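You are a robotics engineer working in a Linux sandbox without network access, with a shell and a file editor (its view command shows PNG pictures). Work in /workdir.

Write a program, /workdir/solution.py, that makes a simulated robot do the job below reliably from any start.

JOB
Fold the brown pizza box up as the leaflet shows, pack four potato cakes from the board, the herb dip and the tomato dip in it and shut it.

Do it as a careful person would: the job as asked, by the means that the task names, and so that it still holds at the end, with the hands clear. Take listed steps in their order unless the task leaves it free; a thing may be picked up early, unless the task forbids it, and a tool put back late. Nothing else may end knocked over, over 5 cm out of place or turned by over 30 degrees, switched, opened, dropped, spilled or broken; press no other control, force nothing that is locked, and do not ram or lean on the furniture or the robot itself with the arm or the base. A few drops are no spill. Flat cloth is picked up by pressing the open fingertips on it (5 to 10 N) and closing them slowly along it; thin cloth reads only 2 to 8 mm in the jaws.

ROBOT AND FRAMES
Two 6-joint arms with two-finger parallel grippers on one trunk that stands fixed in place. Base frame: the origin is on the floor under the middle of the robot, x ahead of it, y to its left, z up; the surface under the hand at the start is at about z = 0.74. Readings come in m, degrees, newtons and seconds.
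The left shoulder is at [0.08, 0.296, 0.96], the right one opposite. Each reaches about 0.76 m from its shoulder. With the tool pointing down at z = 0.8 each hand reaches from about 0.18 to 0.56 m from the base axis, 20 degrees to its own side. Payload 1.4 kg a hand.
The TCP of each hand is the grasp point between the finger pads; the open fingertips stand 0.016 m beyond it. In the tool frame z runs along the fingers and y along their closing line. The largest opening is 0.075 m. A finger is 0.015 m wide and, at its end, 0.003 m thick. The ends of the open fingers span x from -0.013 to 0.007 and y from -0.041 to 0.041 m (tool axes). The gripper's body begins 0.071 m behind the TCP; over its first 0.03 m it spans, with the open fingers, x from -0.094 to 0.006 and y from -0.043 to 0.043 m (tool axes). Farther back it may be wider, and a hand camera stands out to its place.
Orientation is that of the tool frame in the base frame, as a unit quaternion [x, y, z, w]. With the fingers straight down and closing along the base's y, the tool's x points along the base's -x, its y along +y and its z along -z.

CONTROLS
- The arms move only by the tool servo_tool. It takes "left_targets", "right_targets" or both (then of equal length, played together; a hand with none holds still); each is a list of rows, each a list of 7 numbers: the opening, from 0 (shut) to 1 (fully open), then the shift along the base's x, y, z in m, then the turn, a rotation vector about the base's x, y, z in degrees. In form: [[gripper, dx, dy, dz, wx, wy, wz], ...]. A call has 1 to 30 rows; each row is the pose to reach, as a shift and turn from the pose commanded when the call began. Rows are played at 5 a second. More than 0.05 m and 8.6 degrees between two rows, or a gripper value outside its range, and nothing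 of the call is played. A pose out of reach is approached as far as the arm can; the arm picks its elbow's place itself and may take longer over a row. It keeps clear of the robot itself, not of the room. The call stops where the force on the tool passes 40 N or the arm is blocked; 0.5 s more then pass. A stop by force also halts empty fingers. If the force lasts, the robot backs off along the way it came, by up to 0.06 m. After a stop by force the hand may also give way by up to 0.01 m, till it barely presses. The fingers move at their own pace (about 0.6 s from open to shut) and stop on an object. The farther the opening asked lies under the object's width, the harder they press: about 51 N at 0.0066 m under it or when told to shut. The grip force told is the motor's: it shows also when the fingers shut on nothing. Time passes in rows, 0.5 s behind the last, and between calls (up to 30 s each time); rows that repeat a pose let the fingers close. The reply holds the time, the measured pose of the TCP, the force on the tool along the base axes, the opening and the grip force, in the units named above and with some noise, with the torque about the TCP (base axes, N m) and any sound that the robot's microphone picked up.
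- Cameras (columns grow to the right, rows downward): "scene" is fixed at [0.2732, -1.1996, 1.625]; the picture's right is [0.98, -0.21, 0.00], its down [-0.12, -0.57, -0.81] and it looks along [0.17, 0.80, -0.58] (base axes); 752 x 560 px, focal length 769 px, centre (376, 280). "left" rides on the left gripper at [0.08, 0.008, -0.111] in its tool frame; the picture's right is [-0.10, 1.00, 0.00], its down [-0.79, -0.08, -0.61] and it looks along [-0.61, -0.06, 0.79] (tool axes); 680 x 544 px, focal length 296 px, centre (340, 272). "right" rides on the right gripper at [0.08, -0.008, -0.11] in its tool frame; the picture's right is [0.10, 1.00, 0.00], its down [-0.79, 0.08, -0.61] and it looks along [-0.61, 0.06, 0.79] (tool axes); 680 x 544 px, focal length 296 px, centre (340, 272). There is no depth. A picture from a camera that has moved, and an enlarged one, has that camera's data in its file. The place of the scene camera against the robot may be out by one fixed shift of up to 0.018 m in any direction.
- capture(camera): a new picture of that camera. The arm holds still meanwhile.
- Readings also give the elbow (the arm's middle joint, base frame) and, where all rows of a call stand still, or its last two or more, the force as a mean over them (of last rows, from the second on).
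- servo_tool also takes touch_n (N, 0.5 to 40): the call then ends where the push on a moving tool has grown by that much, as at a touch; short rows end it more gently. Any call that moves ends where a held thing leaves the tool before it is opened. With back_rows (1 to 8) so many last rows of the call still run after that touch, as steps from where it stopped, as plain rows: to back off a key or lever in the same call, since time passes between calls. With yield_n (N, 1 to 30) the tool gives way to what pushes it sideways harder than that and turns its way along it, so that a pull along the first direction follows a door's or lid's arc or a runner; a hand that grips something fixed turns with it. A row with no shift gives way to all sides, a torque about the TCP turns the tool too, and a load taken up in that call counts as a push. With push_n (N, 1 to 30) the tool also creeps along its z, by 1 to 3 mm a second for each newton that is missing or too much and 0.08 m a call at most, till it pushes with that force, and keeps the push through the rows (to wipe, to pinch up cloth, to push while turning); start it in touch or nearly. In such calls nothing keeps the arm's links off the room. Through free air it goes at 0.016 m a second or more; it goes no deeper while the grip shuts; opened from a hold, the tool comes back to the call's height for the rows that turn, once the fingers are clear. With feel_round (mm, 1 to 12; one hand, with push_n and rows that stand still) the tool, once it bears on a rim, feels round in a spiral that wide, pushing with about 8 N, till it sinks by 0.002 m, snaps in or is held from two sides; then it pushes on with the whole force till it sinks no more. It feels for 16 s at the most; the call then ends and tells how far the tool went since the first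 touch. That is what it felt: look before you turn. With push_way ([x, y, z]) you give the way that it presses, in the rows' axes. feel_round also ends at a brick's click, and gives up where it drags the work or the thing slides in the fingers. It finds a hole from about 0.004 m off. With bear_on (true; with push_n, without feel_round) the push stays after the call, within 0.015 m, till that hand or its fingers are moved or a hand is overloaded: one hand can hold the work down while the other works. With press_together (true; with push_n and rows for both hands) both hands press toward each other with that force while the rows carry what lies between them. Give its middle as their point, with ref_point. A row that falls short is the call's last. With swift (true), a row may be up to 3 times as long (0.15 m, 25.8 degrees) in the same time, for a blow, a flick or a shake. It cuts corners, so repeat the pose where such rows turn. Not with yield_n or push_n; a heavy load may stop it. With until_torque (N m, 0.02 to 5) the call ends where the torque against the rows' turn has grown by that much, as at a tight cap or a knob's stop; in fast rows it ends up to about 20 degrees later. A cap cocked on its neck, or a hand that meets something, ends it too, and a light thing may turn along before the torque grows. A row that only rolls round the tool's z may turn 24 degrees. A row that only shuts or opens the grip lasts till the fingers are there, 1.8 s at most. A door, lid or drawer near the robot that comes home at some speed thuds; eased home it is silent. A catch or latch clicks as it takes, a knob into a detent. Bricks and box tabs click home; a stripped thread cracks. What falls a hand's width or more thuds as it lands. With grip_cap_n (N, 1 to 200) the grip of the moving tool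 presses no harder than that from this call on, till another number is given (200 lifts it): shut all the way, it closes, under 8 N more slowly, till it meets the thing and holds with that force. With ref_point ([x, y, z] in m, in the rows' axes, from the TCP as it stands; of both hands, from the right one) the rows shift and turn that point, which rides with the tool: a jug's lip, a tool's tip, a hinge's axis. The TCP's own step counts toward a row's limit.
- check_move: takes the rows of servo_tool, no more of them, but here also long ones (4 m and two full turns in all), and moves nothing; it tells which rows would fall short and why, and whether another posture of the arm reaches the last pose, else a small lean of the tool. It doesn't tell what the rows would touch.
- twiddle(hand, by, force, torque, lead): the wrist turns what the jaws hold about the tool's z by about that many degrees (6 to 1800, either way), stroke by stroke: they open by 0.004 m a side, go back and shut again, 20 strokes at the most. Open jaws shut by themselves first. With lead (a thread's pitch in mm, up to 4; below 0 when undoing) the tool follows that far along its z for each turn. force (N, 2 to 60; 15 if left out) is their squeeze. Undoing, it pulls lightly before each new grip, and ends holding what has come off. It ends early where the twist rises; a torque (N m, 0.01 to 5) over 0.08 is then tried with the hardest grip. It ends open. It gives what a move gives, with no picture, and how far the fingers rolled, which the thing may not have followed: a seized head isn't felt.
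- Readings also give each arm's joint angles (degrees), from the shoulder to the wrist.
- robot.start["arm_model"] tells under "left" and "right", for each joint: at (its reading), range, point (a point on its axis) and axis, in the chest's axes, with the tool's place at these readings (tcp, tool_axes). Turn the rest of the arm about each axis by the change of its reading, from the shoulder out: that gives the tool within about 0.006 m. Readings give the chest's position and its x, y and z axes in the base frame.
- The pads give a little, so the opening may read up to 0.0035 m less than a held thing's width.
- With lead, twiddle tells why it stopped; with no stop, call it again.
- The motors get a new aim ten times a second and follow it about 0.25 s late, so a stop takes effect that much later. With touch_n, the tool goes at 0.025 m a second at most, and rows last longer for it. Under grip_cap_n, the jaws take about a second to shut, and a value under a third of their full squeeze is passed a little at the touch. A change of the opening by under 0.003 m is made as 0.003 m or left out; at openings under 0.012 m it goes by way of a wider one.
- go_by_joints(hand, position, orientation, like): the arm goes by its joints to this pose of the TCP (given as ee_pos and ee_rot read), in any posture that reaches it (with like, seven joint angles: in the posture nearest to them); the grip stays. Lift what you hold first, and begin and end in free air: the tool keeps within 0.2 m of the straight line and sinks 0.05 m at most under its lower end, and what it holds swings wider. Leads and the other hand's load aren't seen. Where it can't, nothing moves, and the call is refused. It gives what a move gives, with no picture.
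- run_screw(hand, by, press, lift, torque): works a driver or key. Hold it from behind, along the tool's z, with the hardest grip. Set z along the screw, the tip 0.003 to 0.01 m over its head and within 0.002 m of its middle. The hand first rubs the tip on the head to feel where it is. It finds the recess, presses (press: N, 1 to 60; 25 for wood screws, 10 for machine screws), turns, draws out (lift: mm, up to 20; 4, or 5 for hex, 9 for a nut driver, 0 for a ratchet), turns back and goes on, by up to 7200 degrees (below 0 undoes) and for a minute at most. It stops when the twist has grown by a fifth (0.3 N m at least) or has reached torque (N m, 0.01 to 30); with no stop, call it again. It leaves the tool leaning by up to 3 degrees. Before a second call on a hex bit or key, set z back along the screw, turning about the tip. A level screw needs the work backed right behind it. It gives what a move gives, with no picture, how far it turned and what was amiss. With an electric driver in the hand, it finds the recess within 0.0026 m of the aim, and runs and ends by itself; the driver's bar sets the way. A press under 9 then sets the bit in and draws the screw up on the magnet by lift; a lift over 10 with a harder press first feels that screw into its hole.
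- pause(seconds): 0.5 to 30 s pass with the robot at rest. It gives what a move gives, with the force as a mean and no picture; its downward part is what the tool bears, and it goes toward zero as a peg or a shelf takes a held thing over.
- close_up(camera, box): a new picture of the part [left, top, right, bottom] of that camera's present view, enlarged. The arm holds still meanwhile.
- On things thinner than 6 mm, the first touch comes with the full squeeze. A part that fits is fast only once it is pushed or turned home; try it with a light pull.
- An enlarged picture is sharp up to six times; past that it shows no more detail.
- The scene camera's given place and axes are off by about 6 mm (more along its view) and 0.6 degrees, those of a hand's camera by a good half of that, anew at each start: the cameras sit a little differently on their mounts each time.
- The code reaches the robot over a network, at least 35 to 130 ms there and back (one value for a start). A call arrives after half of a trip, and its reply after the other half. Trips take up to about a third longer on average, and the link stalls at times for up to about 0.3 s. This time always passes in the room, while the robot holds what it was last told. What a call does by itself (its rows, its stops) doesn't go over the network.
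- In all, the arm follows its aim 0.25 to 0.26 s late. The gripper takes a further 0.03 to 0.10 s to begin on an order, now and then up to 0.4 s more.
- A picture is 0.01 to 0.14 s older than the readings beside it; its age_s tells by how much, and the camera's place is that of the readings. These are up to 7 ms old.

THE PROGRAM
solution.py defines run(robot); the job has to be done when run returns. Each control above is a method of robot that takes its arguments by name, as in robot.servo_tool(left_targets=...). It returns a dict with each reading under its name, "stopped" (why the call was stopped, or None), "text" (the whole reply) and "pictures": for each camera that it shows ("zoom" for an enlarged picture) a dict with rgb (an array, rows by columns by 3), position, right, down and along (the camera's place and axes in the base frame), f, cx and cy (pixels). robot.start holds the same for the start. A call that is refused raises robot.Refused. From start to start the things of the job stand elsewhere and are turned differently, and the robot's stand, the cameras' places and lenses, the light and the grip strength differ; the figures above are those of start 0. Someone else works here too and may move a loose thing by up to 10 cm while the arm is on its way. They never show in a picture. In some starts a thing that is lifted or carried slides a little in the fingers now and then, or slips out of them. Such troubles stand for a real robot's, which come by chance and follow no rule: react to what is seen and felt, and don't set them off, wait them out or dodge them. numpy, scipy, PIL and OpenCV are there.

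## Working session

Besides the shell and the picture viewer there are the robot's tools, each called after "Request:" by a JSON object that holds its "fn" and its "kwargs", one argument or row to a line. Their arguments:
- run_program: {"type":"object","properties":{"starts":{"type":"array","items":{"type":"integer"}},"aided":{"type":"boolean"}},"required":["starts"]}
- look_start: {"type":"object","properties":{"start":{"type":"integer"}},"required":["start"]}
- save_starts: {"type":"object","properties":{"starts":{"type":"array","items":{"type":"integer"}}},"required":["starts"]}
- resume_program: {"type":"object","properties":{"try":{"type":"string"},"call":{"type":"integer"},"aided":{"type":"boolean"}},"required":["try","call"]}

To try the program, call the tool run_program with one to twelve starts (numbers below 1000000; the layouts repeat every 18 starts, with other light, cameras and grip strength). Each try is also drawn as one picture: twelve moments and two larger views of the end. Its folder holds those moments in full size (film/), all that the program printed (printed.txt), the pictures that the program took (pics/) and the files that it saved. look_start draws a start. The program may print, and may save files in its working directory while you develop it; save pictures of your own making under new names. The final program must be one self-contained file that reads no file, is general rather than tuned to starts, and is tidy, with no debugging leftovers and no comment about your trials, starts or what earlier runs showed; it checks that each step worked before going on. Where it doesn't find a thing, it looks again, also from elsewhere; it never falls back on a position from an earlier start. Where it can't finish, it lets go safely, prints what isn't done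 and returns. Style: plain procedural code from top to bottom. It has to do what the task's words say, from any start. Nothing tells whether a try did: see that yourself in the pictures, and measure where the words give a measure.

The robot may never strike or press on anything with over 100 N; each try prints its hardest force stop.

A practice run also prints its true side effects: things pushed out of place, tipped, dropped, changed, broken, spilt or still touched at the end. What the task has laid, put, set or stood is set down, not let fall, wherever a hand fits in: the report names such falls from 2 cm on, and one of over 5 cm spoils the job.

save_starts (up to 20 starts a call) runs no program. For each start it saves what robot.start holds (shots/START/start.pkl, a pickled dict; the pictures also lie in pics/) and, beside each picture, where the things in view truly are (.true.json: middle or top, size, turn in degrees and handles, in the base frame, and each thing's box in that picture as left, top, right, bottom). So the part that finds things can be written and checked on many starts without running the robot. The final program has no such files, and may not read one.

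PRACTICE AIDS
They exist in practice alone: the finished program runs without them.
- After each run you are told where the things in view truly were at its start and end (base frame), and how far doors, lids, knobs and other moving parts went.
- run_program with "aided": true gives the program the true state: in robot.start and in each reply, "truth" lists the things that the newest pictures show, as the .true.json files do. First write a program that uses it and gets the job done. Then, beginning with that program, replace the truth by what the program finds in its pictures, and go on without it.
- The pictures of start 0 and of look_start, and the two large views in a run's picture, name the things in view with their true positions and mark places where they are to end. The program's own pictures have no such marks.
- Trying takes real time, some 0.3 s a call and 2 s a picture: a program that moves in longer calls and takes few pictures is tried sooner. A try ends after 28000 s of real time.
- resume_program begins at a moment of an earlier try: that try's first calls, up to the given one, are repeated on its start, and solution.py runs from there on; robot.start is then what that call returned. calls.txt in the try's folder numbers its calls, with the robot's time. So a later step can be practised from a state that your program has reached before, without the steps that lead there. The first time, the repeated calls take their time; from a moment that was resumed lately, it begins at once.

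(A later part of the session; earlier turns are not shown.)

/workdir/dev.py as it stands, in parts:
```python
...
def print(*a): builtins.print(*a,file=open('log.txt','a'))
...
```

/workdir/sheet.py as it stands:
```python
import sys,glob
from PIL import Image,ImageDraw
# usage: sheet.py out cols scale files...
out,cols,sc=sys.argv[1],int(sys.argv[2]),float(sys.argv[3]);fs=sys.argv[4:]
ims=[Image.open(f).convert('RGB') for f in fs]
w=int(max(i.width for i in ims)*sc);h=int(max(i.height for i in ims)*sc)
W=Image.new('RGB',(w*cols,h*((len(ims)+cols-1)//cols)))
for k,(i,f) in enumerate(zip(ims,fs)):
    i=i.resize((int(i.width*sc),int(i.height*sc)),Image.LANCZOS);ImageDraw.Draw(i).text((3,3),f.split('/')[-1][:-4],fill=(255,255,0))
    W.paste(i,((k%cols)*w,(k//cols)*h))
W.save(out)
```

View /tmp/in.png

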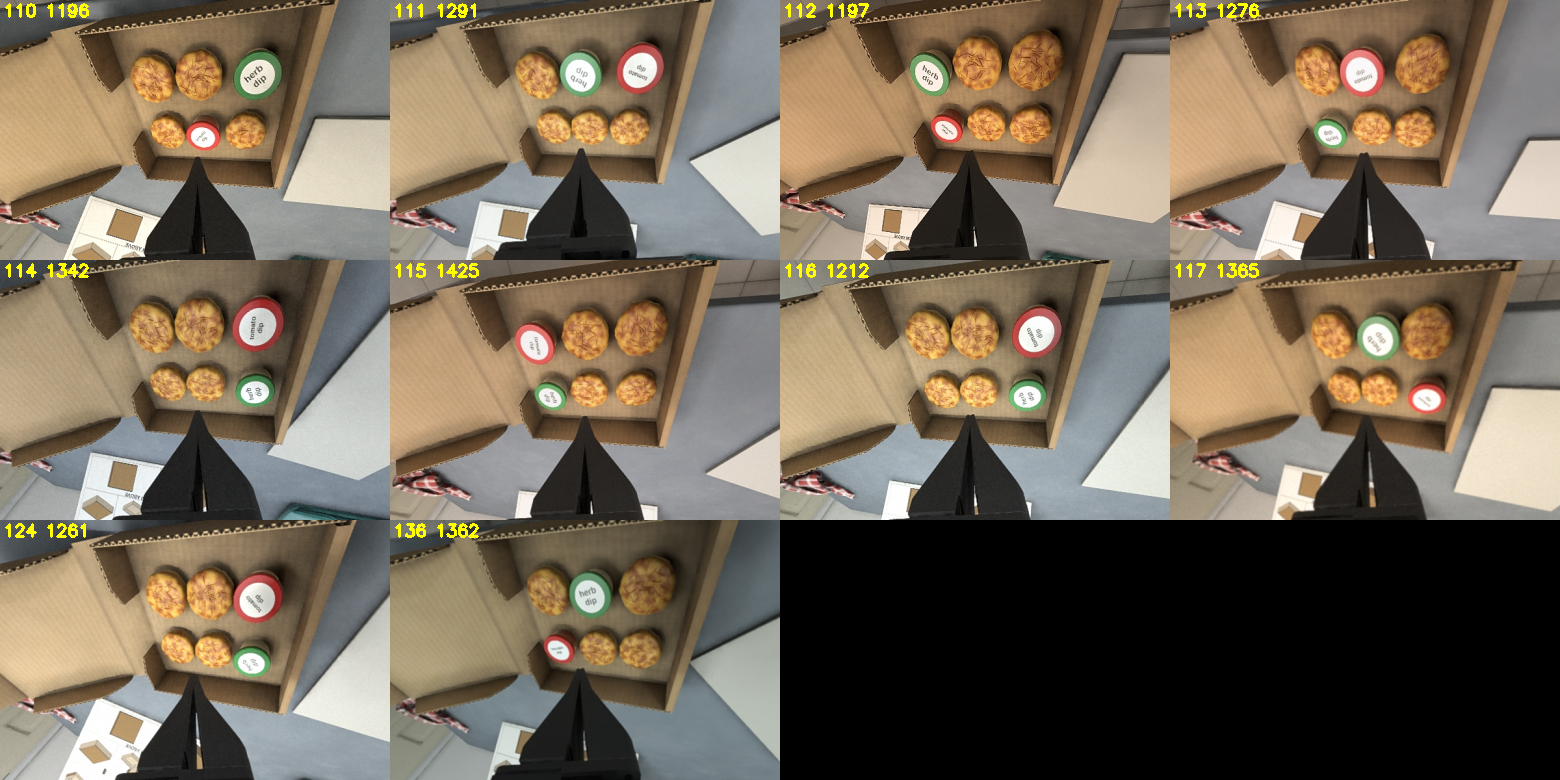

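View /tmp/shut.png

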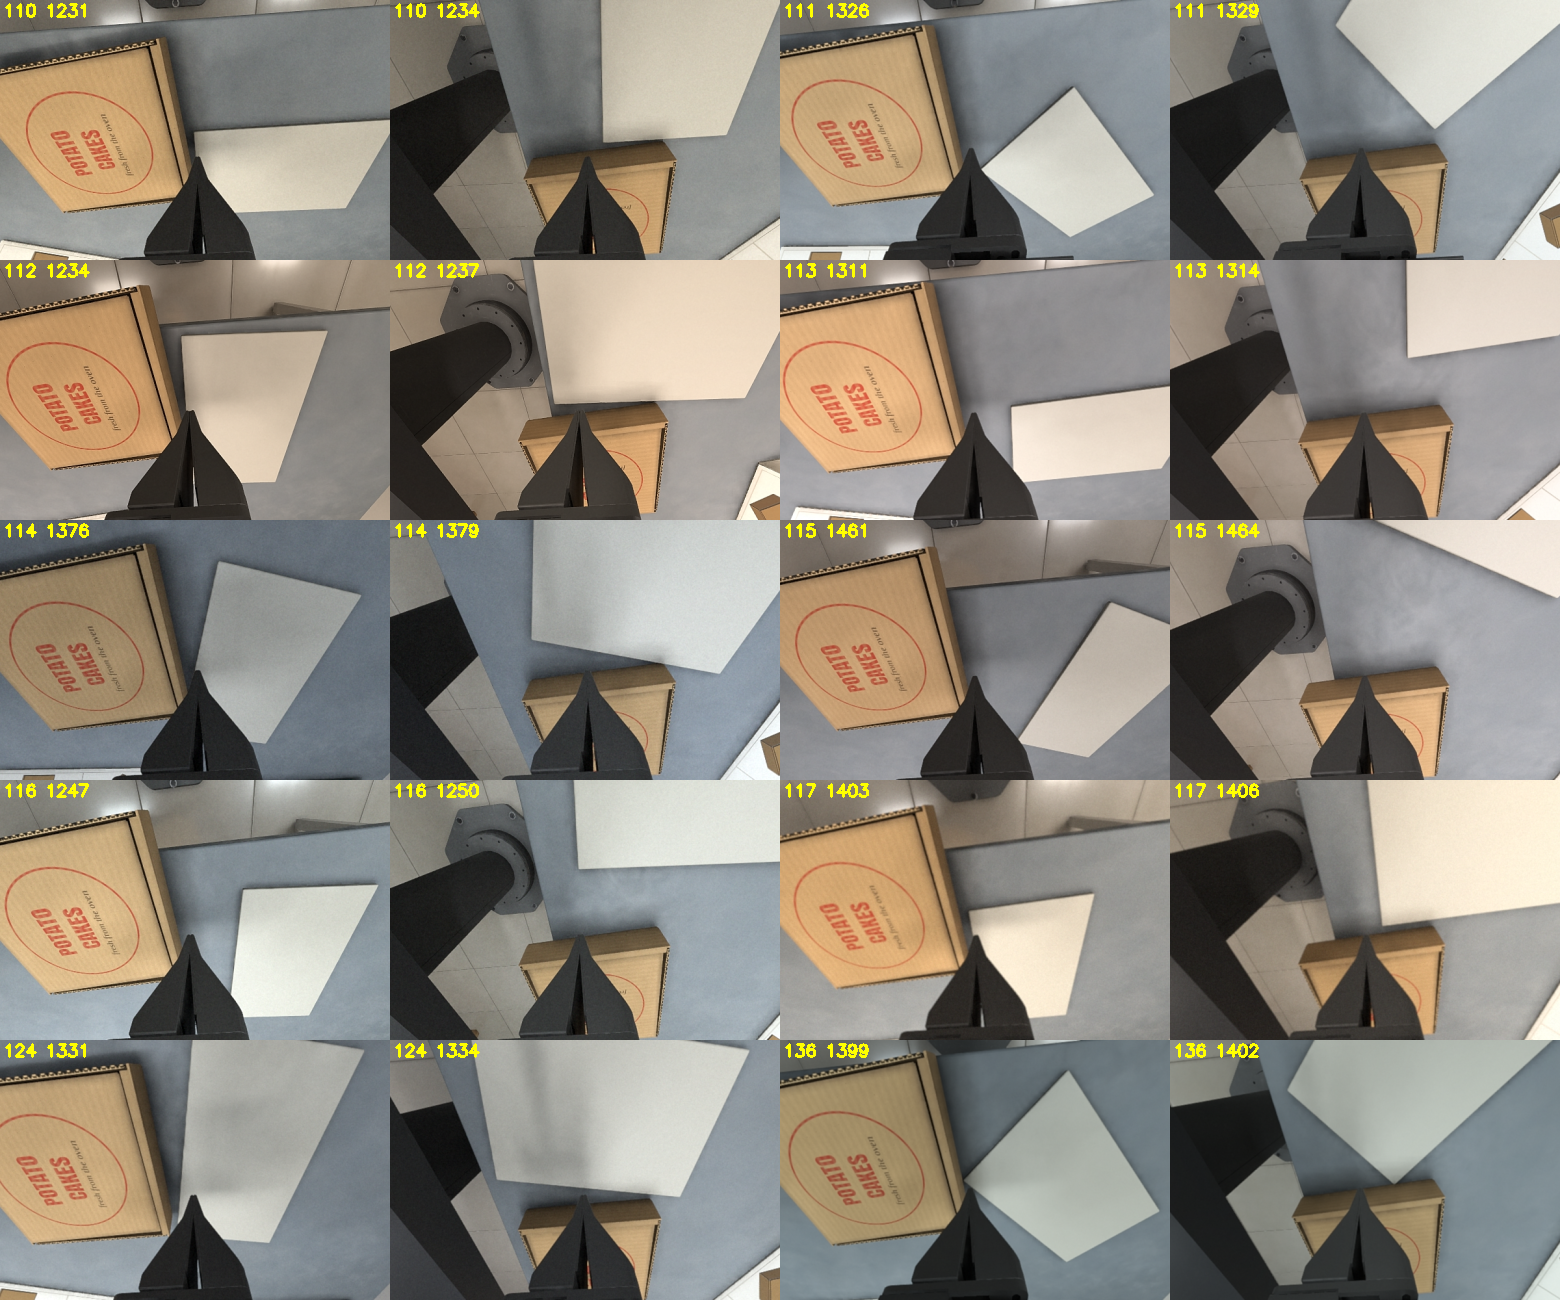

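```bash
cd /workdir && cat pack.py
```

```text
# ---------------------------------------------------------------- packing

BOARD, FLOOR = TABLE + .008, TABLE + .003
ORDERED = {'cake': 4, 'herb dip': 1, 'tomato dip': 1}
# How far the jaws are asked to shut on a thing, how hard they may press it, and how high they carry it over a wall.
CAKE, DIP = Bag(jaws=.0395, squeeze=3.5, hop=.078), Bag(jaws=.0415, squeeze=7, hop=.086)
HANDLING = {'cake': CAKE, 'herb dip': DIP, 'tomato dip': DIP}
# Places in the box, filled from the back to the front.
SLOTS = [(x, y) for y in (.056, .002, -.052) for x in (-.032, .04)]


def packing_place():
    """Where the box is clear of the board and of the table's edge, with all of its floor in the left hand's reach."""
    for x in np.arange(.39, .325, -.01):
        aside = [(f.at[1], max(0, abs(f.at[0] - x) - .1)) for f in W.food if not is_inside(f.at)]
        y = min([-.085] + [food - .103 - np.sqrt(.068 ** 2 - gap ** 2) for food, gap in aside if gap < .068])
        if radius('left', np.array([x + .032, y - .056, 0])) < .585 or x < W.edge + .06:
            break
    return x, y


def in_box(point):
    return W.box.B.T @ (point - W.box.c)


def is_inside(point):
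    return abs(in_box(point)[:2]).max() < .095


def wall_gap(point):
    x, y, _ = in_box(point)
    return abs(max(abs(x), -y) - .1)


def food_in(view, least_steep=.6):
    return [f for floor in (BOARD, FLOOR) for f in find_food(view, floor, least_steep) if is_inside(f.at) == (floor == FLOOR)]


def slot_of(item):
    """The place that the item has been set down in; one that has only fallen there does not count."""
    return next((slot for slot in W.filled if np.linalg.norm(in_box(item.at)[:2] - slot) < .016), None)


def take_stock():
    """Look for the food in the box and round it, from more places as long as some is missing."""
    found, put_in = [], [Bag(kind=f.kind, at=f.at, worth=0) for f in W.food if is_inside(f.at)]
    stations = [(on_box(0, -.09), -90), (on_box(.1, -.02), 0), ((.3, .16), 0), ((.46, .26), -90), ((.42, .3), 0),
                ((.45, .03), 0), ((.25, .3), -90), ((.3, .05), 45), ((.45, .15), 45)]
    for k, (spot, facing) in enumerate(stations):
        found += food_in(look_down('left', np.r_[spot[:2], TABLE], rot(UP, facing)[:, 0]))
        W.food = [f for kind, count in ORDERED.items() for f in [f for f in merge_food(found + put_in) if f.kind == kind][:count]]
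        if k and sum(f.worth > 0 for f in W.food) == len(SLOTS):
            break
    print('stock', k, *[f'{f.kind[0]}{sq((in_box(f.at)[:2] * 1000).round().astype(int))}:{f.worth*100:.0f}' for f in W.food]);save()  #DEV
    if len(W.food) < len(SLOTS):
        raise Failed('some of the food is not found')


def slant_for(point):
    """How far the left hand has to lean outward to reach the point with its elbow still well bent; a stretched arm is unsteady."""
    return np.clip((radius('left', point) - .464 + .14 * (point[2] - TABLE)) / .0042, 12, 46)


def over(point, height, bearing, slant, **more):
    """The left hand above the point, pointing towards the bearing with its camera side down."""
    point = point + UP * height
    return way(point, posture(bearing, max(slant, slant_for(point)), bearing), **more)


def holds(item):
    return W.arm['left'].g == HANDLING[item.kind].jaws / .075 and gripping('left') and width('left') < .056


def ways_in(item):
    """How clear of the box and its neighbours the open fingers get round the item, and from which bearing; the clearest first."""
    def gap(bearing):
        goal, (ahead, across, _) = over(item.at, .007, bearing, 0), rot(UP, bearing).T
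        if room('left', goal.at, goal.R) < 1:
            return -1
        fingers = [item.at + side * across * .039 for side in (-1, 1)]
        at_rim = [p - ahead * .05 * np.tan(np.radians(slant_for(item.at))) for p in fingers]
        walls = [wall_gap(p) * (1 if is_inside(p) == is_inside(item.at) else -1) - .02 for p in fingers + at_rim]
        return min(.014, *walls, *(np.linalg.norm((f.at - p)[:2]) - .025 for f in W.food if f is not item for p in fingers))

    bearings = [*heading(item.at - W.arm['left'].foot) + np.array([0, 15, -15, 30, -30, 45, -45, 60, -60, 75, -75]), heading(W.box.B[:, 1])]
    return sorted(((gap(bearing), bearing) for bearing in bearings), key=lambda option: -option[0])


def free_bearing(item, slant):
    """The clearest bearing for taking the item at which the arm keeps off the robot's body, with room to spare."""
    for gap, bearing in ways_in(item):
        goal = over(item.at - unit(item.at * [1, 1, 0]) * .015, 0, bearing, slant)
        print('  try', round(gap * 1000), round(bearing), round(slant), item.at[:2]) if LOUD[0] else 0  #DEV
        if gap > -1 and room('left', goal.at, goal.R) > 1 and allowed('left', travel_rows('left', goal.at, goal.R, 1)):
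            return bearing
    raise Hitch(f'the {item.kind} cannot be reached')


def pick(item, bearing, slant):
    """Look at the item from above and from close by, and take it gently. In the box the front wall may hide it from there."""
    inside, ahead, handling = is_inside(item.at), rot(UP, bearing)[:, 0], HANDLING[item.kind]
    for height, within, doubt in [(.1, .016, 1)] if inside else [(.1, .04, 0), (.04, .016, np.interp(slant, (20, 32), (0, 1)))]:
        goal = over(item.at, height, bearing, slant, g=.87 if inside else 1)
        if height > .05:
            travel('left', goal.at, goal.R, goal.g)
        else:
            move('left', goal, way(n=2))
        view = develop(take_view('left'))
        seen_here = [f for f in food_in(view, .3) if f.kind == item.kind and np.linalg.norm((f.at - item.at)[:2]) < within]
        food_seen(view, item, seen_here)  #DEV
        if seen_here:
            item.at = seen_here[0].at - doubt * ahead * ((seen_here[0].at - item.at) @ ahead)  # a flat view misjudges distance
        elif not inside:
            raise Hitch(f'the {item.kind} is not where it was')
    if not inside and cv2.pointPolygonTest(W.board, item.at[:2].tolist(), True) < -.035:
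        item.at[2] = FLOOR
    move('left', over(item.at, .04, bearing, slant), over(item.at, .025, bearing, slant, step=.012), way(n=2))
    e1 = rot(UP, bearing).T @ (fingertip('left') - item.at - UP * .025) * 1000  #DEV
    trim('left')
    move('left', over(item.at, .007, bearing, slant, step=.009), way(n=2), way(g=handling.jaws / .075, n=9), grip_cap_n=handling.squeeze)
    trim('left', 0)
    e2 = rot(UP, bearing).T @ (fingertip('left') - item.at - UP * .007) * 1000  #DEV
    print(f"g{item.kind[0]}{width('left')*1000:.1f}/{W.reply['left_finger_force']}", *[f's{slant:.0f}', e1.round(), e2.round()] * LOUD[0])  #DEV
    if not holds(item):
        raise Hitch(f'the {item.kind} is not in the fingers')


def low_way(item, point, bearing):
    """The way for the held item to this point: low, so that a slip does it no harm, and higher only where it crosses a wall."""
    a = W.arm['left']
    start, facing, slant = a.p + a.R @ tip(), heading(a.R[:, 2]), np.degrees(np.arccos(-a.R[2, 2]))
    count = int(max(np.linalg.norm((point - start)[:2]) / .024, abs(wrap(bearing - facing)) / 6)) + 2
    stops = zip(np.linspace(np.r_[start[:2], TABLE], np.r_[point[:2], TABLE], count), np.linspace(facing, facing + wrap(bearing - facing), count))
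    heights = HANDLING[item.kind].hop, .053
    return [over(p, np.interp(wall_gap(p), (.045, .06), heights), b, slant, step=.04 if k else .016, turn=8) for k, (p, b) in enumerate(stops)]


def set_down(item, point, bearing, slant, beyond=0):
    """Bring the held item in so far beyond the point, lower it a little short of it, slide it there and let it go."""
    entry, short = (point + rot(UP, bearing)[:, 0] * d for d in (beyond, -.007))
    move('left', *low_way(item, entry, bearing), over(entry, .044, bearing, slant, step=.012), over(short, .04, bearing, slant, step=.01),
         over(short, .013, bearing, slant, step=.012), way(n=1), holding=True)
    move('left', over(point, .008, bearing, slant, n=3), way(n=2), holding=True)
    rp('down', 'left')  #DEV
    held()  #DEV
    move('left', way(g=(width('left') + .011) / .075, n=4), over(point, .1, bearing, slant, step=.018), way(g=1, n=3))


def transfer(item, slot):
    target, place_bearing = on_box(*slot, FLOOR - TABLE), heading(W.box.B[:, 1]) + 18
    pick_slant = max(slant_for(item.at), 0 if is_inside(item.at) else slant_for(target))
    pick_bearing = free_bearing(item, pick_slant)
    tipping, beyond = (16, .014) if slot in SLOTS[-2:] else (8, 0)  # the front row has to get past the front wall's rim
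    pick(item, pick_bearing, pick_slant)
    try:
        set_down(item, target, place_bearing, max(slant_for(target), pick_slant - tipping), beyond)
    except Hitch:
        if holds(item):
            set_down(item, item.at, pick_bearing, pick_slant)
        raise
    item.at = target
    W.filled.add(slot)
    view = develop(take_view('left'))
    found = fit_box([view], W.box, (), .008, 0)
    seen(found, ())  #DEV
    if found.share < .55 or np.linalg.norm(found.box.c - W.box.c) > .015:
        raise Hitch('the box has been moved')
    placed = [f for f in food_in(view) if f.kind == item.kind and slot_of(f) == slot]
    food_seen(view, item, placed)  #DEV
    if not placed:
        raise Hitch(f'the {item.kind} is not in its place')
    item.at = placed[0].at


def pack():
    fresh, hitches = False, 0
    for attempt in range(20):
        if not fresh:
            observe(0, ['lid'], 'left')
            take_stock()
            if np.linalg.norm(W.box.c[:2] - W.packing_place) > .02 or abs(wrap(W.box.yaw - 181)) > 6:
                place_box(*np.minimum(W.packing_place, packing_place()), .1, .008)
                park('right')
                take_stock()
        loose = [f for f in W.food if slot_of(f) is None]
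        if not loose and not fresh:
            return
        if loose:
            slot = next(s for s in SLOTS if s not in map(slot_of, W.food))
            loose.sort(key=lambda f: -1 if is_inside(f.at) else radius('left', f.at) - 30 * ways_in(f)[0][0])
        fresh = bool(loose) and try_to(transfer, loose[0 if is_inside(loose[0].at) else hitches // 2 % len(loose)], slot)
        hitches = 0 if fresh else hitches + 1
    raise Failed('the food cannot be packed')
```

```bash
cd /workdir && head -5 runs/143_start115/calls.txt | cut -c1-300; ls runs/143_start115/pics | grep left.png | sort -n | tail -50 | tr '\n' ' '; echo; sed -n '1270,1430p' runs/143_start115/calls.txt | cut -c1-200
```

```text
1 0.1 s check_move
2 1.7 s servo_tool
3 1.7 s check_move
4 6.1 s servo_tool
5 6.2 s capture
023_left.png 028_left.png 031_left.png 035_left.png 038_left.png 042_left.png 083_left.png 087_left.png 091_left.png 094_left.png 1237_left.png 1240_left.png 1245_left.png 1248_left.png 1251_left.png 1254_left.png 1258_left.png 1261_left.png 1265_left.png 1268_left.png 1279_left.png 1283_left.png 1286_left.png 1298_left.png 1302_left.png 1305_left.png 1316_left.png 1320_left.png 1323_left.png 1334_left.png 1338_left.png 1341_left.png 1355_left.png 1358_left.png 1361_left.png 1364_left.png 1367_left.png 1371_left.png 1375_left.png 1378_left.png 1391_left.png 1396_left.png 1399_left.png 1412_left.png 1416_left.png 1419_left.png 1422_left.png 1425_left.png 1461_left.png 1464_left.png 
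1270 1826.3 s capture
1271 1829.2 s check_move
1272 1829.2 s check_move
1273 1833.0 s servo_tool
1274 1833.1 s capture
1275 1833.3 s check_move
1276 1834.9 s servo_tool
1277 1834.9 s capture
1278 1835.1 s check_move
1279 1836.7 s servo_tool
1280 1836.8 s check_move
1281 1842.2 s servo_tool
1282 1842.2 s check_move
1283 1843.0 s servo_tool
1284 1843.1 s check_move
1285 1844.5 s servo_tool
1286 1844.5 s check_move
1287 1846.3 s servo_tool
1288 1847.1 s go_by_joints
1289 1847.2 s check_move
1290 1850.0 s servo_tool
1291 1850.0 s capture
1292 1850.2 s check_move
1293 1854.1 s servo_tool
1294 1854.2 s capture
1295 1854.8 s check_move
1296 1856.2 s servo_tool
1297 1856.3 s capture
1298 1856.5 s check_move
1299 1860.3 s servo_tool
1300 1860.3 s capture
1301 1860.6 s check_move
1302 1862.8 s servo_tool
1303 1862.9 s capture
1304 1863.1 s check_move
1305 1867.1 s servo_tool
1306 1867.2 s capture
1307 1867.7 s check_move
1308 1867.8 s check_move
1309 1871.3 s servo_tool
1310 1871.4 s capture
1311 1871.6 s check_move
1312 1873.2 s servo_tool
1313 1873.3 s capture
1314 1873.5 s check_move
1315 1875.1 s servo_tool
1316 1875.2 s check_move
1317 1880.0 s servo_tool
1318 1880.1 s check_move
1319 1881.6 s servo_tool
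1320 1881.8 s check_move
1321 1887.1 s servo_tool
1322 1887.2 s check_move
1323 1888.8 s servo_tool
1324 1888.9 s check_move
1325 1892.4 s servo_tool
1326 1892.5 s capture
1327 1893.0 s check_move
1328 1893.8 s go_by_joints
1329 1893.8 s check_move
1330 1897.6 s servo_tool
1331 1897.7 s capture
1332 1897.9 s check_move
1333 1899.5 s servo_tool
1334 1899.5 s capture
1335 1899.7 s check_move
1336 1901.3 s servo_tool
1337 1901.4 s check_move
1338 1906.5 s servo_tool
1339 1906.7 s check_move
1340 1913.2 s servo_tool
1341 1913.3 s check_move
1342 1916.2 s servo_tool
1343 1916.3 s check_move
1344 1917.0 s servo_tool
1345 1917.1 s check_move
1346 1920.7 s servo_tool
1347 1920.7 s capture
1348 1924.3 s go_by_joints
1349 1924.4 s check_move
1350 1926.2 s servo_tool
1351 1926.2 s capture
1352 1926.3 s check_move
1353 1930.5 s servo_tool
1354 1930.6 s capture
1355 1931.2 s check_move
1356 1935.1 s servo_tool
1357 1935.2 s capture
1358 1935.5 s check_move
1359 1939.4 s servo_tool
1360 1939.5 s capture
1361 1939.8 s check_move
1362 1942.3 s servo_tool
1363 1942.4 s check_move
1364 1947.0 s servo_tool
1365 1947.0 s check_move
1366 1949.0 s servo_tool
1367 1949.8 s go_by_joints
1368 1949.9 s check_move
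1369 1952.6 s servo_tool
1370 1952.8 s check_move
1371 1958.1 s servo_tool
1372 1958.2 s check_move
1373 1960.4 s servo_tool
1374 1960.5 s check_move
1375 1963.2 s servo_tool
1376 1963.3 s check_move
1377 1967.2 s servo_tool
1378 1967.3 s check_move
1379 1969.5 s servo_tool
1380 1969.6 s check_move
1381 1971.3 s servo_tool
1382 1971.3 s check_move
1383 1973.3 s servo_tool
1384 1973.4 s check_move
1385 1975.2 s servo_tool
1386 1975.3 s check_move
1387 1977.6 s servo_tool
1388 1977.7 s check_move
1389 1979.9 s servo_tool
1390 1980.0 s check_move
1391 1985.8 s servo_tool
1392 1986.6 s go_by_joints
1393 1986.6 s check_move
1394 1989.0 s servo_tool
1395 1989.1 s capture
1396 1989.2 s check_move
1397 1993.2 s servo_tool
1398 1993.2 s capture
1399 1993.9 s check_move
1400 1998.2 s servo_tool
1401 1999.0 s go_by_joints
1402 1999.0 s check_move
1403 2002.8 s servo_tool
```

```bash
cd /workdir && cat core.py
```

```text
"""Fold the pizza box, pack four potato cakes and the two dips in it, and shut it.

The box is modelled as hinged panels, and that model is fitted to the hand cameras' pictures after every fold.
The arms are soft, so each planned row is commanded with allowances for friction, sag and the push that is wanted.
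"""
import re
from contextlib import suppress
from types import SimpleNamespace as Bag

import cv2
import numpy as np
from scipy.ndimage import map_coordinates
from scipy.optimize import least_squares
from scipy.spatial.transform import Rotation as Rot

HANDS = ('left', 'right')
UP = np.array([0, 0, 1.])
USED = [0, 1, 3, 4, 5, 6]  # of the seven joint readings, the third never changes
FRICTION = np.array([.35, 1.2, .9, .75, .75, .75])  # degrees by which a joint trails its command
STIFFNESS = np.radians([80, 80, 80, 10, 10, 10])  # N m a degree
SAG = np.array([0, 0, 0, 5.7, 6.9, 0])  # degrees a metre of the hand's lever, between command and reading
DROOP = np.array([0, 0, 0, 4.3, 3.1, 3.1])  # the same, between reading and link
TABLE = .74
W = Bag()  # what is known of the robot and the things


class Failed(Exception):
    """The job cannot be finished."""


class Hitch(Failed):
    """A move was refused or cut short; the step may be tried again."""


# ---------------------------------------------------------------- geometry

def unit(v):
    v = np.asarray(v, float)
    return v / np.linalg.norm(v)


def heading(v):
    return np.degrees(np.arctan2(v[1], v[0]))


def wrap(angle):
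    return (angle + 180) % 360 - 180


def rot(axis, deg):
    x, y, z = unit(axis)
    K = np.array([[0, -z, y], [z, 0, -x], [-y, x, 0]])
    return np.eye(3) + np.sin(np.radians(deg)) * K + (1 - np.cos(np.radians(deg))) * K @ K


def rotvec(R):
    return Rot.from_matrix(R).as_rotvec()


def lean(towards, deg):
    return unit(towards) * np.sin(np.radians(deg)) - UP * np.cos(np.radians(deg))


def tool(z, y):
    z = unit(z)
    y = unit(y - z * (y @ z))
    return np.column_stack([np.cross(y, z), y, z])


def tip(opening=0, finger=0):
    """In the tool's axes, the end of one finger (-1 or 1) or the point between both."""
    return np.array([0, finger * opening * .0375, .016])


# ---------------------------------------------------------------- the arms

def weight_levers(p, R, axes, points):
    return (axes * np.cross(p + R @ [-.04, 0, -.09] - points, -UP)).sum(1)


def forward(model, q, droop=True):
    """Tool position and axes, joint axes and points on them, at these joint readings."""
    if droop and model.droop.any():
        q = q + model.droop * weight_levers(*forward(model, q, False))
    R, t, axes, points = np.eye(3), np.zeros(3), [], []
    for axis, point, angle in zip(model.axes, model.points, q - model.zero):
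        axes.append(R @ axis)
        points.append(R @ point + t)
        Q = rot(axis, angle)
        t, R = t + R @ (point - Q @ point), R @ Q
    return R @ model.tcp + t, R @ model.tool, np.array(axes), np.array(points)


def inverse(model, p, R, q, steps=40, slack=0):
    for _ in range(steps):
        p0, R0, axes, points = forward(model, q)
        e = np.r_[p - p0, .2 * rotvec(R @ R0.T)]
        if np.abs(e).max() < 2e-5:
            break
        J = np.vstack([np.cross(axes, p0 - points).T, .2 * axes.T])
        dq = np.degrees(np.linalg.solve(J.T @ J + 1e-5 * np.eye(6), J.T @ e))
        q = np.clip(q + dq * min(1, 25 / np.abs(dq).max()), model.limits[:, 0] - slack, model.limits[:, 1] + slack)
    return q, np.linalg.norm(e)


def corrected(model, errors):
    """The arm as it truly is, given the errors of its six joints' zeros and the shift and tilt of its foot."""
    Q, foot = Rot.from_rotvec([*errors[9:11], 0]).as_matrix(), np.r_[model.points[0, :2], TABLE]
    points = (np.vstack([model.points, model.tcp]) - foot) @ Q.T + foot + errors[6:9]
    return Bag(zero=model.zero - errors[:6], axes=model.axes @ Q.T, points=points[:6], tcp=points[6],
               tool=Q @ model.tool, limits=model.limits, droop=DROOP)


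def read_pose(h):
    return np.array(W.reply[h + '_ee_pos']), Rot.from_quat(W.reply[h + '_ee_rot']).as_matrix()


def read_joints(h):
    return inverse(W.arm[h].told, *read_pose(h), np.array(W.reply[h + '_joint angles'])[USED], slack=10)[0]


def true_pose(h):
    return forward(W.arm[h].true, read_joints(h))[:2]


def fingertip(h, finger=0):
    p, R = true_pose(h)
    return p + R @ tip(width(h) / .075, finger)


def width(h):
    return W.reply[h + '_gripper_width']


def gripping(h):
    """Whether something keeps the fingers from the opening that was asked for."""
    return W.reply[h + '_finger_force'] > 2.5 or width(h) > W.arm[h].g * .075 + .0015


def adopt(h):
    """Plan on from where the arm really is."""
    a = W.arm[h]
    a.q, a.slip, a.trim, a.push = read_joints(h), np.zeros(6), np.zeros(6), np.zeros(3)
    a.p, a.R = true_pose(h)


def regain(h):
    """After a stop, or where the arm is not as planned, the commanded pose is only roughly known; in free air, command a known one."""
    a = W.arm[h]
    if a.lost:
        joints, a.lost = list(W.reply[h + '_joint angles']), False
        with suppress(W.robot.Refused):
            W.reply = W.robot.go_by_joints(hand=h, position=a.sent[0].tolist(),
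                                           orientation=Rot.from_matrix(a.sent[1]).as_quat().tolist(), like=joints)


def set_up(robot):
    W.robot, W.reply, W.arm, W.food, W.filled, W.clicks, W.latched = robot, robot.start, {}, [], set(), 0, False
    for h in HANDS:
        m, chest = robot.start['arm_model'][h], np.array([0, 0, .96])
        told = Bag(zero=np.array(m['at'])[USED], points=np.array(m['point'])[USED] + chest, axes=np.array([unit(m['axis'][j]) for j in USED]),
                   limits=np.array(m['range'])[USED], tcp=np.array(m['tcp']) + chest,
                   tool=Rot.from_matrix(np.array(m['tool_axes']).T).as_matrix(), droop=np.zeros(6))
        W.arm[h] = Bag(told=told, true=told, foot=told.points[0], mount=np.zeros(6), g=min(1, width(h) / .075), sent=read_pose(h), lost=False)
        adopt(h)
        (p, R), (camera_p, camera_R) = read_pose(h), picture_pose(robot.start['pictures'][h])
        W.arm[h].camera_p, W.arm[h].camera_R = R.T @ (camera_p - p), R.T @ camera_R


# ---------------------------------------------------------------- moving

def way(at=None, R=None, g=None, push=None, lever=0, ref=None, n=1, step=.025, turn=5):
    """A waypoint: the tool's point ref goes to at, with axes R and opening g, in n rows or more, and pushes with this force at that lever."""
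    return Bag(at=at, R=R, g=g, push=push, lever=lever, ref=tip() if ref is None else ref, n=n, step=step, turn=turn)


def between(p0, R0, p1, R1, n):
    w = rotvec(R1 @ R0.T)
    return [(p0 + (p1 - p0) * k / n, Rot.from_rotvec(w * k / n).as_matrix() @ R0) for k in range(1, n + 1)]


def row_count(p0, R0, p1, R1, step, turn):
    return int(np.ceil(max(np.linalg.norm(p1 - p0) / step, np.degrees(np.linalg.norm(rotvec(R1 @ R0.T))) / turn, 1e-9)))


def plan(h, ways):
    a = W.arm[h]
    p, R, g, push, q, rows = a.p, a.R, a.g, a.push, a.q, []
    for w in ways:
        start = p + R @ w.ref
        goal, R1 = start if w.at is None else np.asarray(w.at, float), R if w.R is None else w.R
        push1 = push if w.push is None else np.asarray(w.push, float)
        g = g if w.g is None else w.g
        n = max(w.n, row_count(start, R, goal, R1, w.step, w.turn))
        for k, (point, Rk) in enumerate(between(start, R, goal, R1, n), 1):
            p = point - Rk @ w.ref
            q, miss = inverse(a.true, p, Rk, q)
            rows.append(Bag(p=p, R=Rk, q=q, g=g, push=push + (push1 - push) * k / n, point=point + w.lever, miss=miss))
        R, push = R1, push1
    return rows


def command(h, row):
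    """The pose to ask for so that the arm truly comes to the planned row."""
    a = W.arm[h]
    a.slip = np.clip(a.slip + (row.q - a.q) / (.08 + .08 * np.linalg.norm(row.push)), -1, 1)
    a.q, a.p, a.R, a.g, a.push = row.q, row.p, row.R, row.g, row.push
    p, R, axes, points = forward(a.true, row.q, False)
    load = (axes * np.cross(row.point - points, row.push)).sum(1) / STIFFNESS
    sag = SAG * weight_levers(p, R, axes, points) + [0, .1, .1, 0, 0, 0]
    return forward(a.told, np.clip(row.q + a.trim + a.slip * FRICTION - sag + load, a.told.limits[:, 0] + .2, a.told.limits[:, 1] - .2))[:2]


def play(h, planned, holding=False, **options):
    """Send the planned rows, once the robot has confirmed that it can follow them."""
    a, last, rows, origin = W.arm[h], W.arm[h].sent, [], []
    for k, row in enumerate(planned):
        goal = command(h, row)
        poses = between(*last, *goal, row_count(*last, *goal, .048, 8.3))
        rows += [(*pose, row.g) for pose in poses]
        origin += [k] * len(poses)
        last = goal
    done = 0
    while done < len(rows):
        targets = np.array([[g, *(p - a.sent[0]), *np.degrees(rotvec(R @ a.sent[1].T))] for p, R, g in rows[done:done + 30]])
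        count = np.argmax(np.r_[np.linalg.norm(targets[:, 4:], axis=1), 180] > 150)
        call = {h + '_targets': targets[:count].tolist()}
        verdict = W.robot.check_move(**call)['text']
        if 'short' in verdict:
            adopt(h)
            raise Hitch(verdict)
        W.reply = W.robot.servo_tool(**call, **options)
        a.sent = rows[done + count - 1][:2]
        W.clicks += 'click' in W.reply['text']
        trace()  #DEV
        fell_short = 'out of reach' in W.reply['text'] and not re.search(r': row 1 \(.*posture; short by 0.0 m', W.reply['text'])
        if W.reply['stopped'] or fell_short:
            for hand in HANDS:
                adopt(hand)
                W.arm[hand].sent, W.arm[hand].lost = read_pose(hand), True
            slipped = re.search(r'stopped in row (\d+).*left the tool', W.reply['text'])
            if slipped and (not holding or gripping(h)):  # nothing is lost, so go on from that row
                return play(h, planned[origin[min(done + int(slipped[1]), len(rows) - 1)]:], holding, **options)
            raise Hitch(W.reply['stopped'] or 'a move fell short')
        done += count


def allowed(h, rows):
    """Whether the robot would follow these planned rows; nothing moves."""
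    a, kept = W.arm[h], dict(vars(W.arm[h]))
    poses = [command(h, row) for row in rows][::-(len(rows) // 30 + 1)][::-1]
    vars(a).update(kept)
    targets = [[rows[-1].g, *(p - a.sent[0]), *np.degrees(rotvec(R @ a.sent[1].T))] for p, R in poses]
    return max(r.miss for r in rows) < .002 and 'short' not in W.robot.check_move(**{h + '_targets': targets})['text']


def move(h, *ways, **options):
    rows = plan(h, ways)
    if max(r.miss for r in rows) > .006:
        raise Hitch(f'a move is too far for the {h} hand')
    play(h, rows, **options)


def trim(h, gain=1):
    """Lean the command against whatever keeps the arm off its planned pose; a gain of 0 takes that back."""
    a, q = W.arm[h], read_joints(h)
    a.trim, a.q = a.trim + gain * (a.q - q) if gain else np.zeros(6), q


def solve(h, point, R, ref=None):
    """Joint angles that put the tool's point ref at point, and how far they miss."""
    p = point - R @ (tip() if ref is None else ref)
    a = W.arm[h]
    bearing, sense = heading(p - .17 * R[:, 2] - a.foot), np.sign(a.told.axes[0, 2])
    roll = heading(tool(R[:, 2], rot(UP, bearing)[:, 1]).T @ R[:, 0])
    return inverse(a.true, p, R, np.array([sense * bearing, 35, 100, 25, 90, sense * np.clip(roll, -115, 115)]))


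def easier(h, point, R):
    """R or R rolled by half a turn, whichever leaves the wrist more room."""
    options = [R, R @ np.diag([-1., -1, 1])]
    cost = [miss * 1e4 + abs(q[5]) for q, miss in (solve(h, point, o) for o in options)]
    return options[int(np.argmin(cost))]


def room(h, point, R, ref=None):
    """Degrees left to the nearest joint limit at this pose; negative where it is out of reach."""
    q, miss = solve(h, point, R, ref)
    limits = W.arm[h].told.limits
    return -miss * 500 if miss > .0005 else min((q - limits[:, 0]).min(), (limits[:, 1] - q).min())


def travel_rows(h, point, R, g=None, ref=None):
    a = W.arm[h]
    goal, miss = solve(h, point, R, ref)
    if miss > .002:
        raise Hitch(f'the {h} hand cannot reach {np.round(point, 3)}')
    start = a.q
    n = int(np.abs(goal - start).max() / 6) + 1
    rows = []
    for k in range(1, n + 1):
        q = start + (goal - start) * k / n
        p, Rk = forward(a.true, q)[:2]
        rows.append(Bag(p=p, R=Rk, q=q, g=a.g if g is None else g, push=np.zeros(3), point=p, miss=0))
    return rows + rows[-1:] * 2


def travel(h, point, R, g=None, ref=None):
    """Go through free air, evenly in all joints."""
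    regain(h)
    play(h, travel_rows(h, point, R, g, ref))
    W.arm[h].lost = abs(read_joints(h) - W.arm[h].q).max() > 1.5
    regain(h)
```

```bash
cd /workdir && python sheet.py /tmp/s.png 6 0.45 $(for n in 1237 1240 1245 1248 1251 1254 1258 1261 1265 1268 1279 1283 1286 1298 1302 1305 1316 1320 1323 1334 1338 1341 1355 1358 1361 1364 1367 1371 1375 1378 1391 1396 1399 1412; do echo runs/143_start115/pics/${n}_left.png; done); python - <<'E'
import json
print(open('/workdir/runs/143_start115/pics/1341_left.json').read()[:800])
E
grep -n capture runs/143_start115/calls.txt | tail -50 | tr '\n' ';'
```

```text
{"position": [0.4748, 0.2251, 0.8825], "right": [0.3835, 0.9227, 0.0384], "down": [0.5175, -0.2492, 0.8186], "along": [0.7649, -0.2941, -0.5731], "f": 296.1, "cx": 340.0, "cy": 272.0, "age_s": 0.045}
1078:1078 1537.0 s capture;1081:1081 1541.2 s capture;1094:1094 1562.0 s capture;1097:1097 1566.2 s capture;1110:1110 1587.5 s capture;1113:1113 1591.6 s capture;1126:1126 1612.9 s capture;1129:1129 1617.0 s capture;1142:1142 1637.0 s capture;1145:1145 1641.1 s capture;1174:1174 1695.0 s capture;1177:1177 1699.2 s capture;1182:1182 1704.2 s capture;1185:1185 1708.5 s capture;1188:1188 1713.3 s capture;1191:1191 1717.5 s capture;1195:1195 1720.8 s capture;1198:1198 1725.1 s capture;1202:1202 1729.3 s capture;1205:1205 1731.2 s capture;1216:1216 1750.1 s capture;1220:1220 1755.4 s capture;1223:1223 1757.2 s capture;1234:1234 1776.7 s capture;1238:1238 1781.0 s capture;1241:1241 1782.8 s capture;1252:1252 1800.5 s capture;1256:1256 1805.3 s capture;1259:1259 1807.2 s capture;1270:1270 1826.3 s capture;1274:1274 1833.1 s capture;1277:1277 1834.9 s capture;1291:1291 1850.0 s capture;1294:1294 1854.2 s capture;1297:1297 1856.3 s capture;1300:1300 1860.3 s capture;1303:1303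 1862.9 s capture;1306:1306 1867.2 s capture;1310:1310 1871.4 s capture;1313:1313 1873.3 s capture;1326:1326 1892.5 s capture;1331:1331 1897.7 s capture;1334:1334 1899.5 s capture;1347:1347 1920.7 s capture;1351:1351 1926.2 s capture;1354:1354 1930.6 s capture;1357:1357 1935.2 s capture;1360:1360 1939.5 s capture;1395:1395 1989.1 s capture;1398:1398 1993.2 s capture;
```

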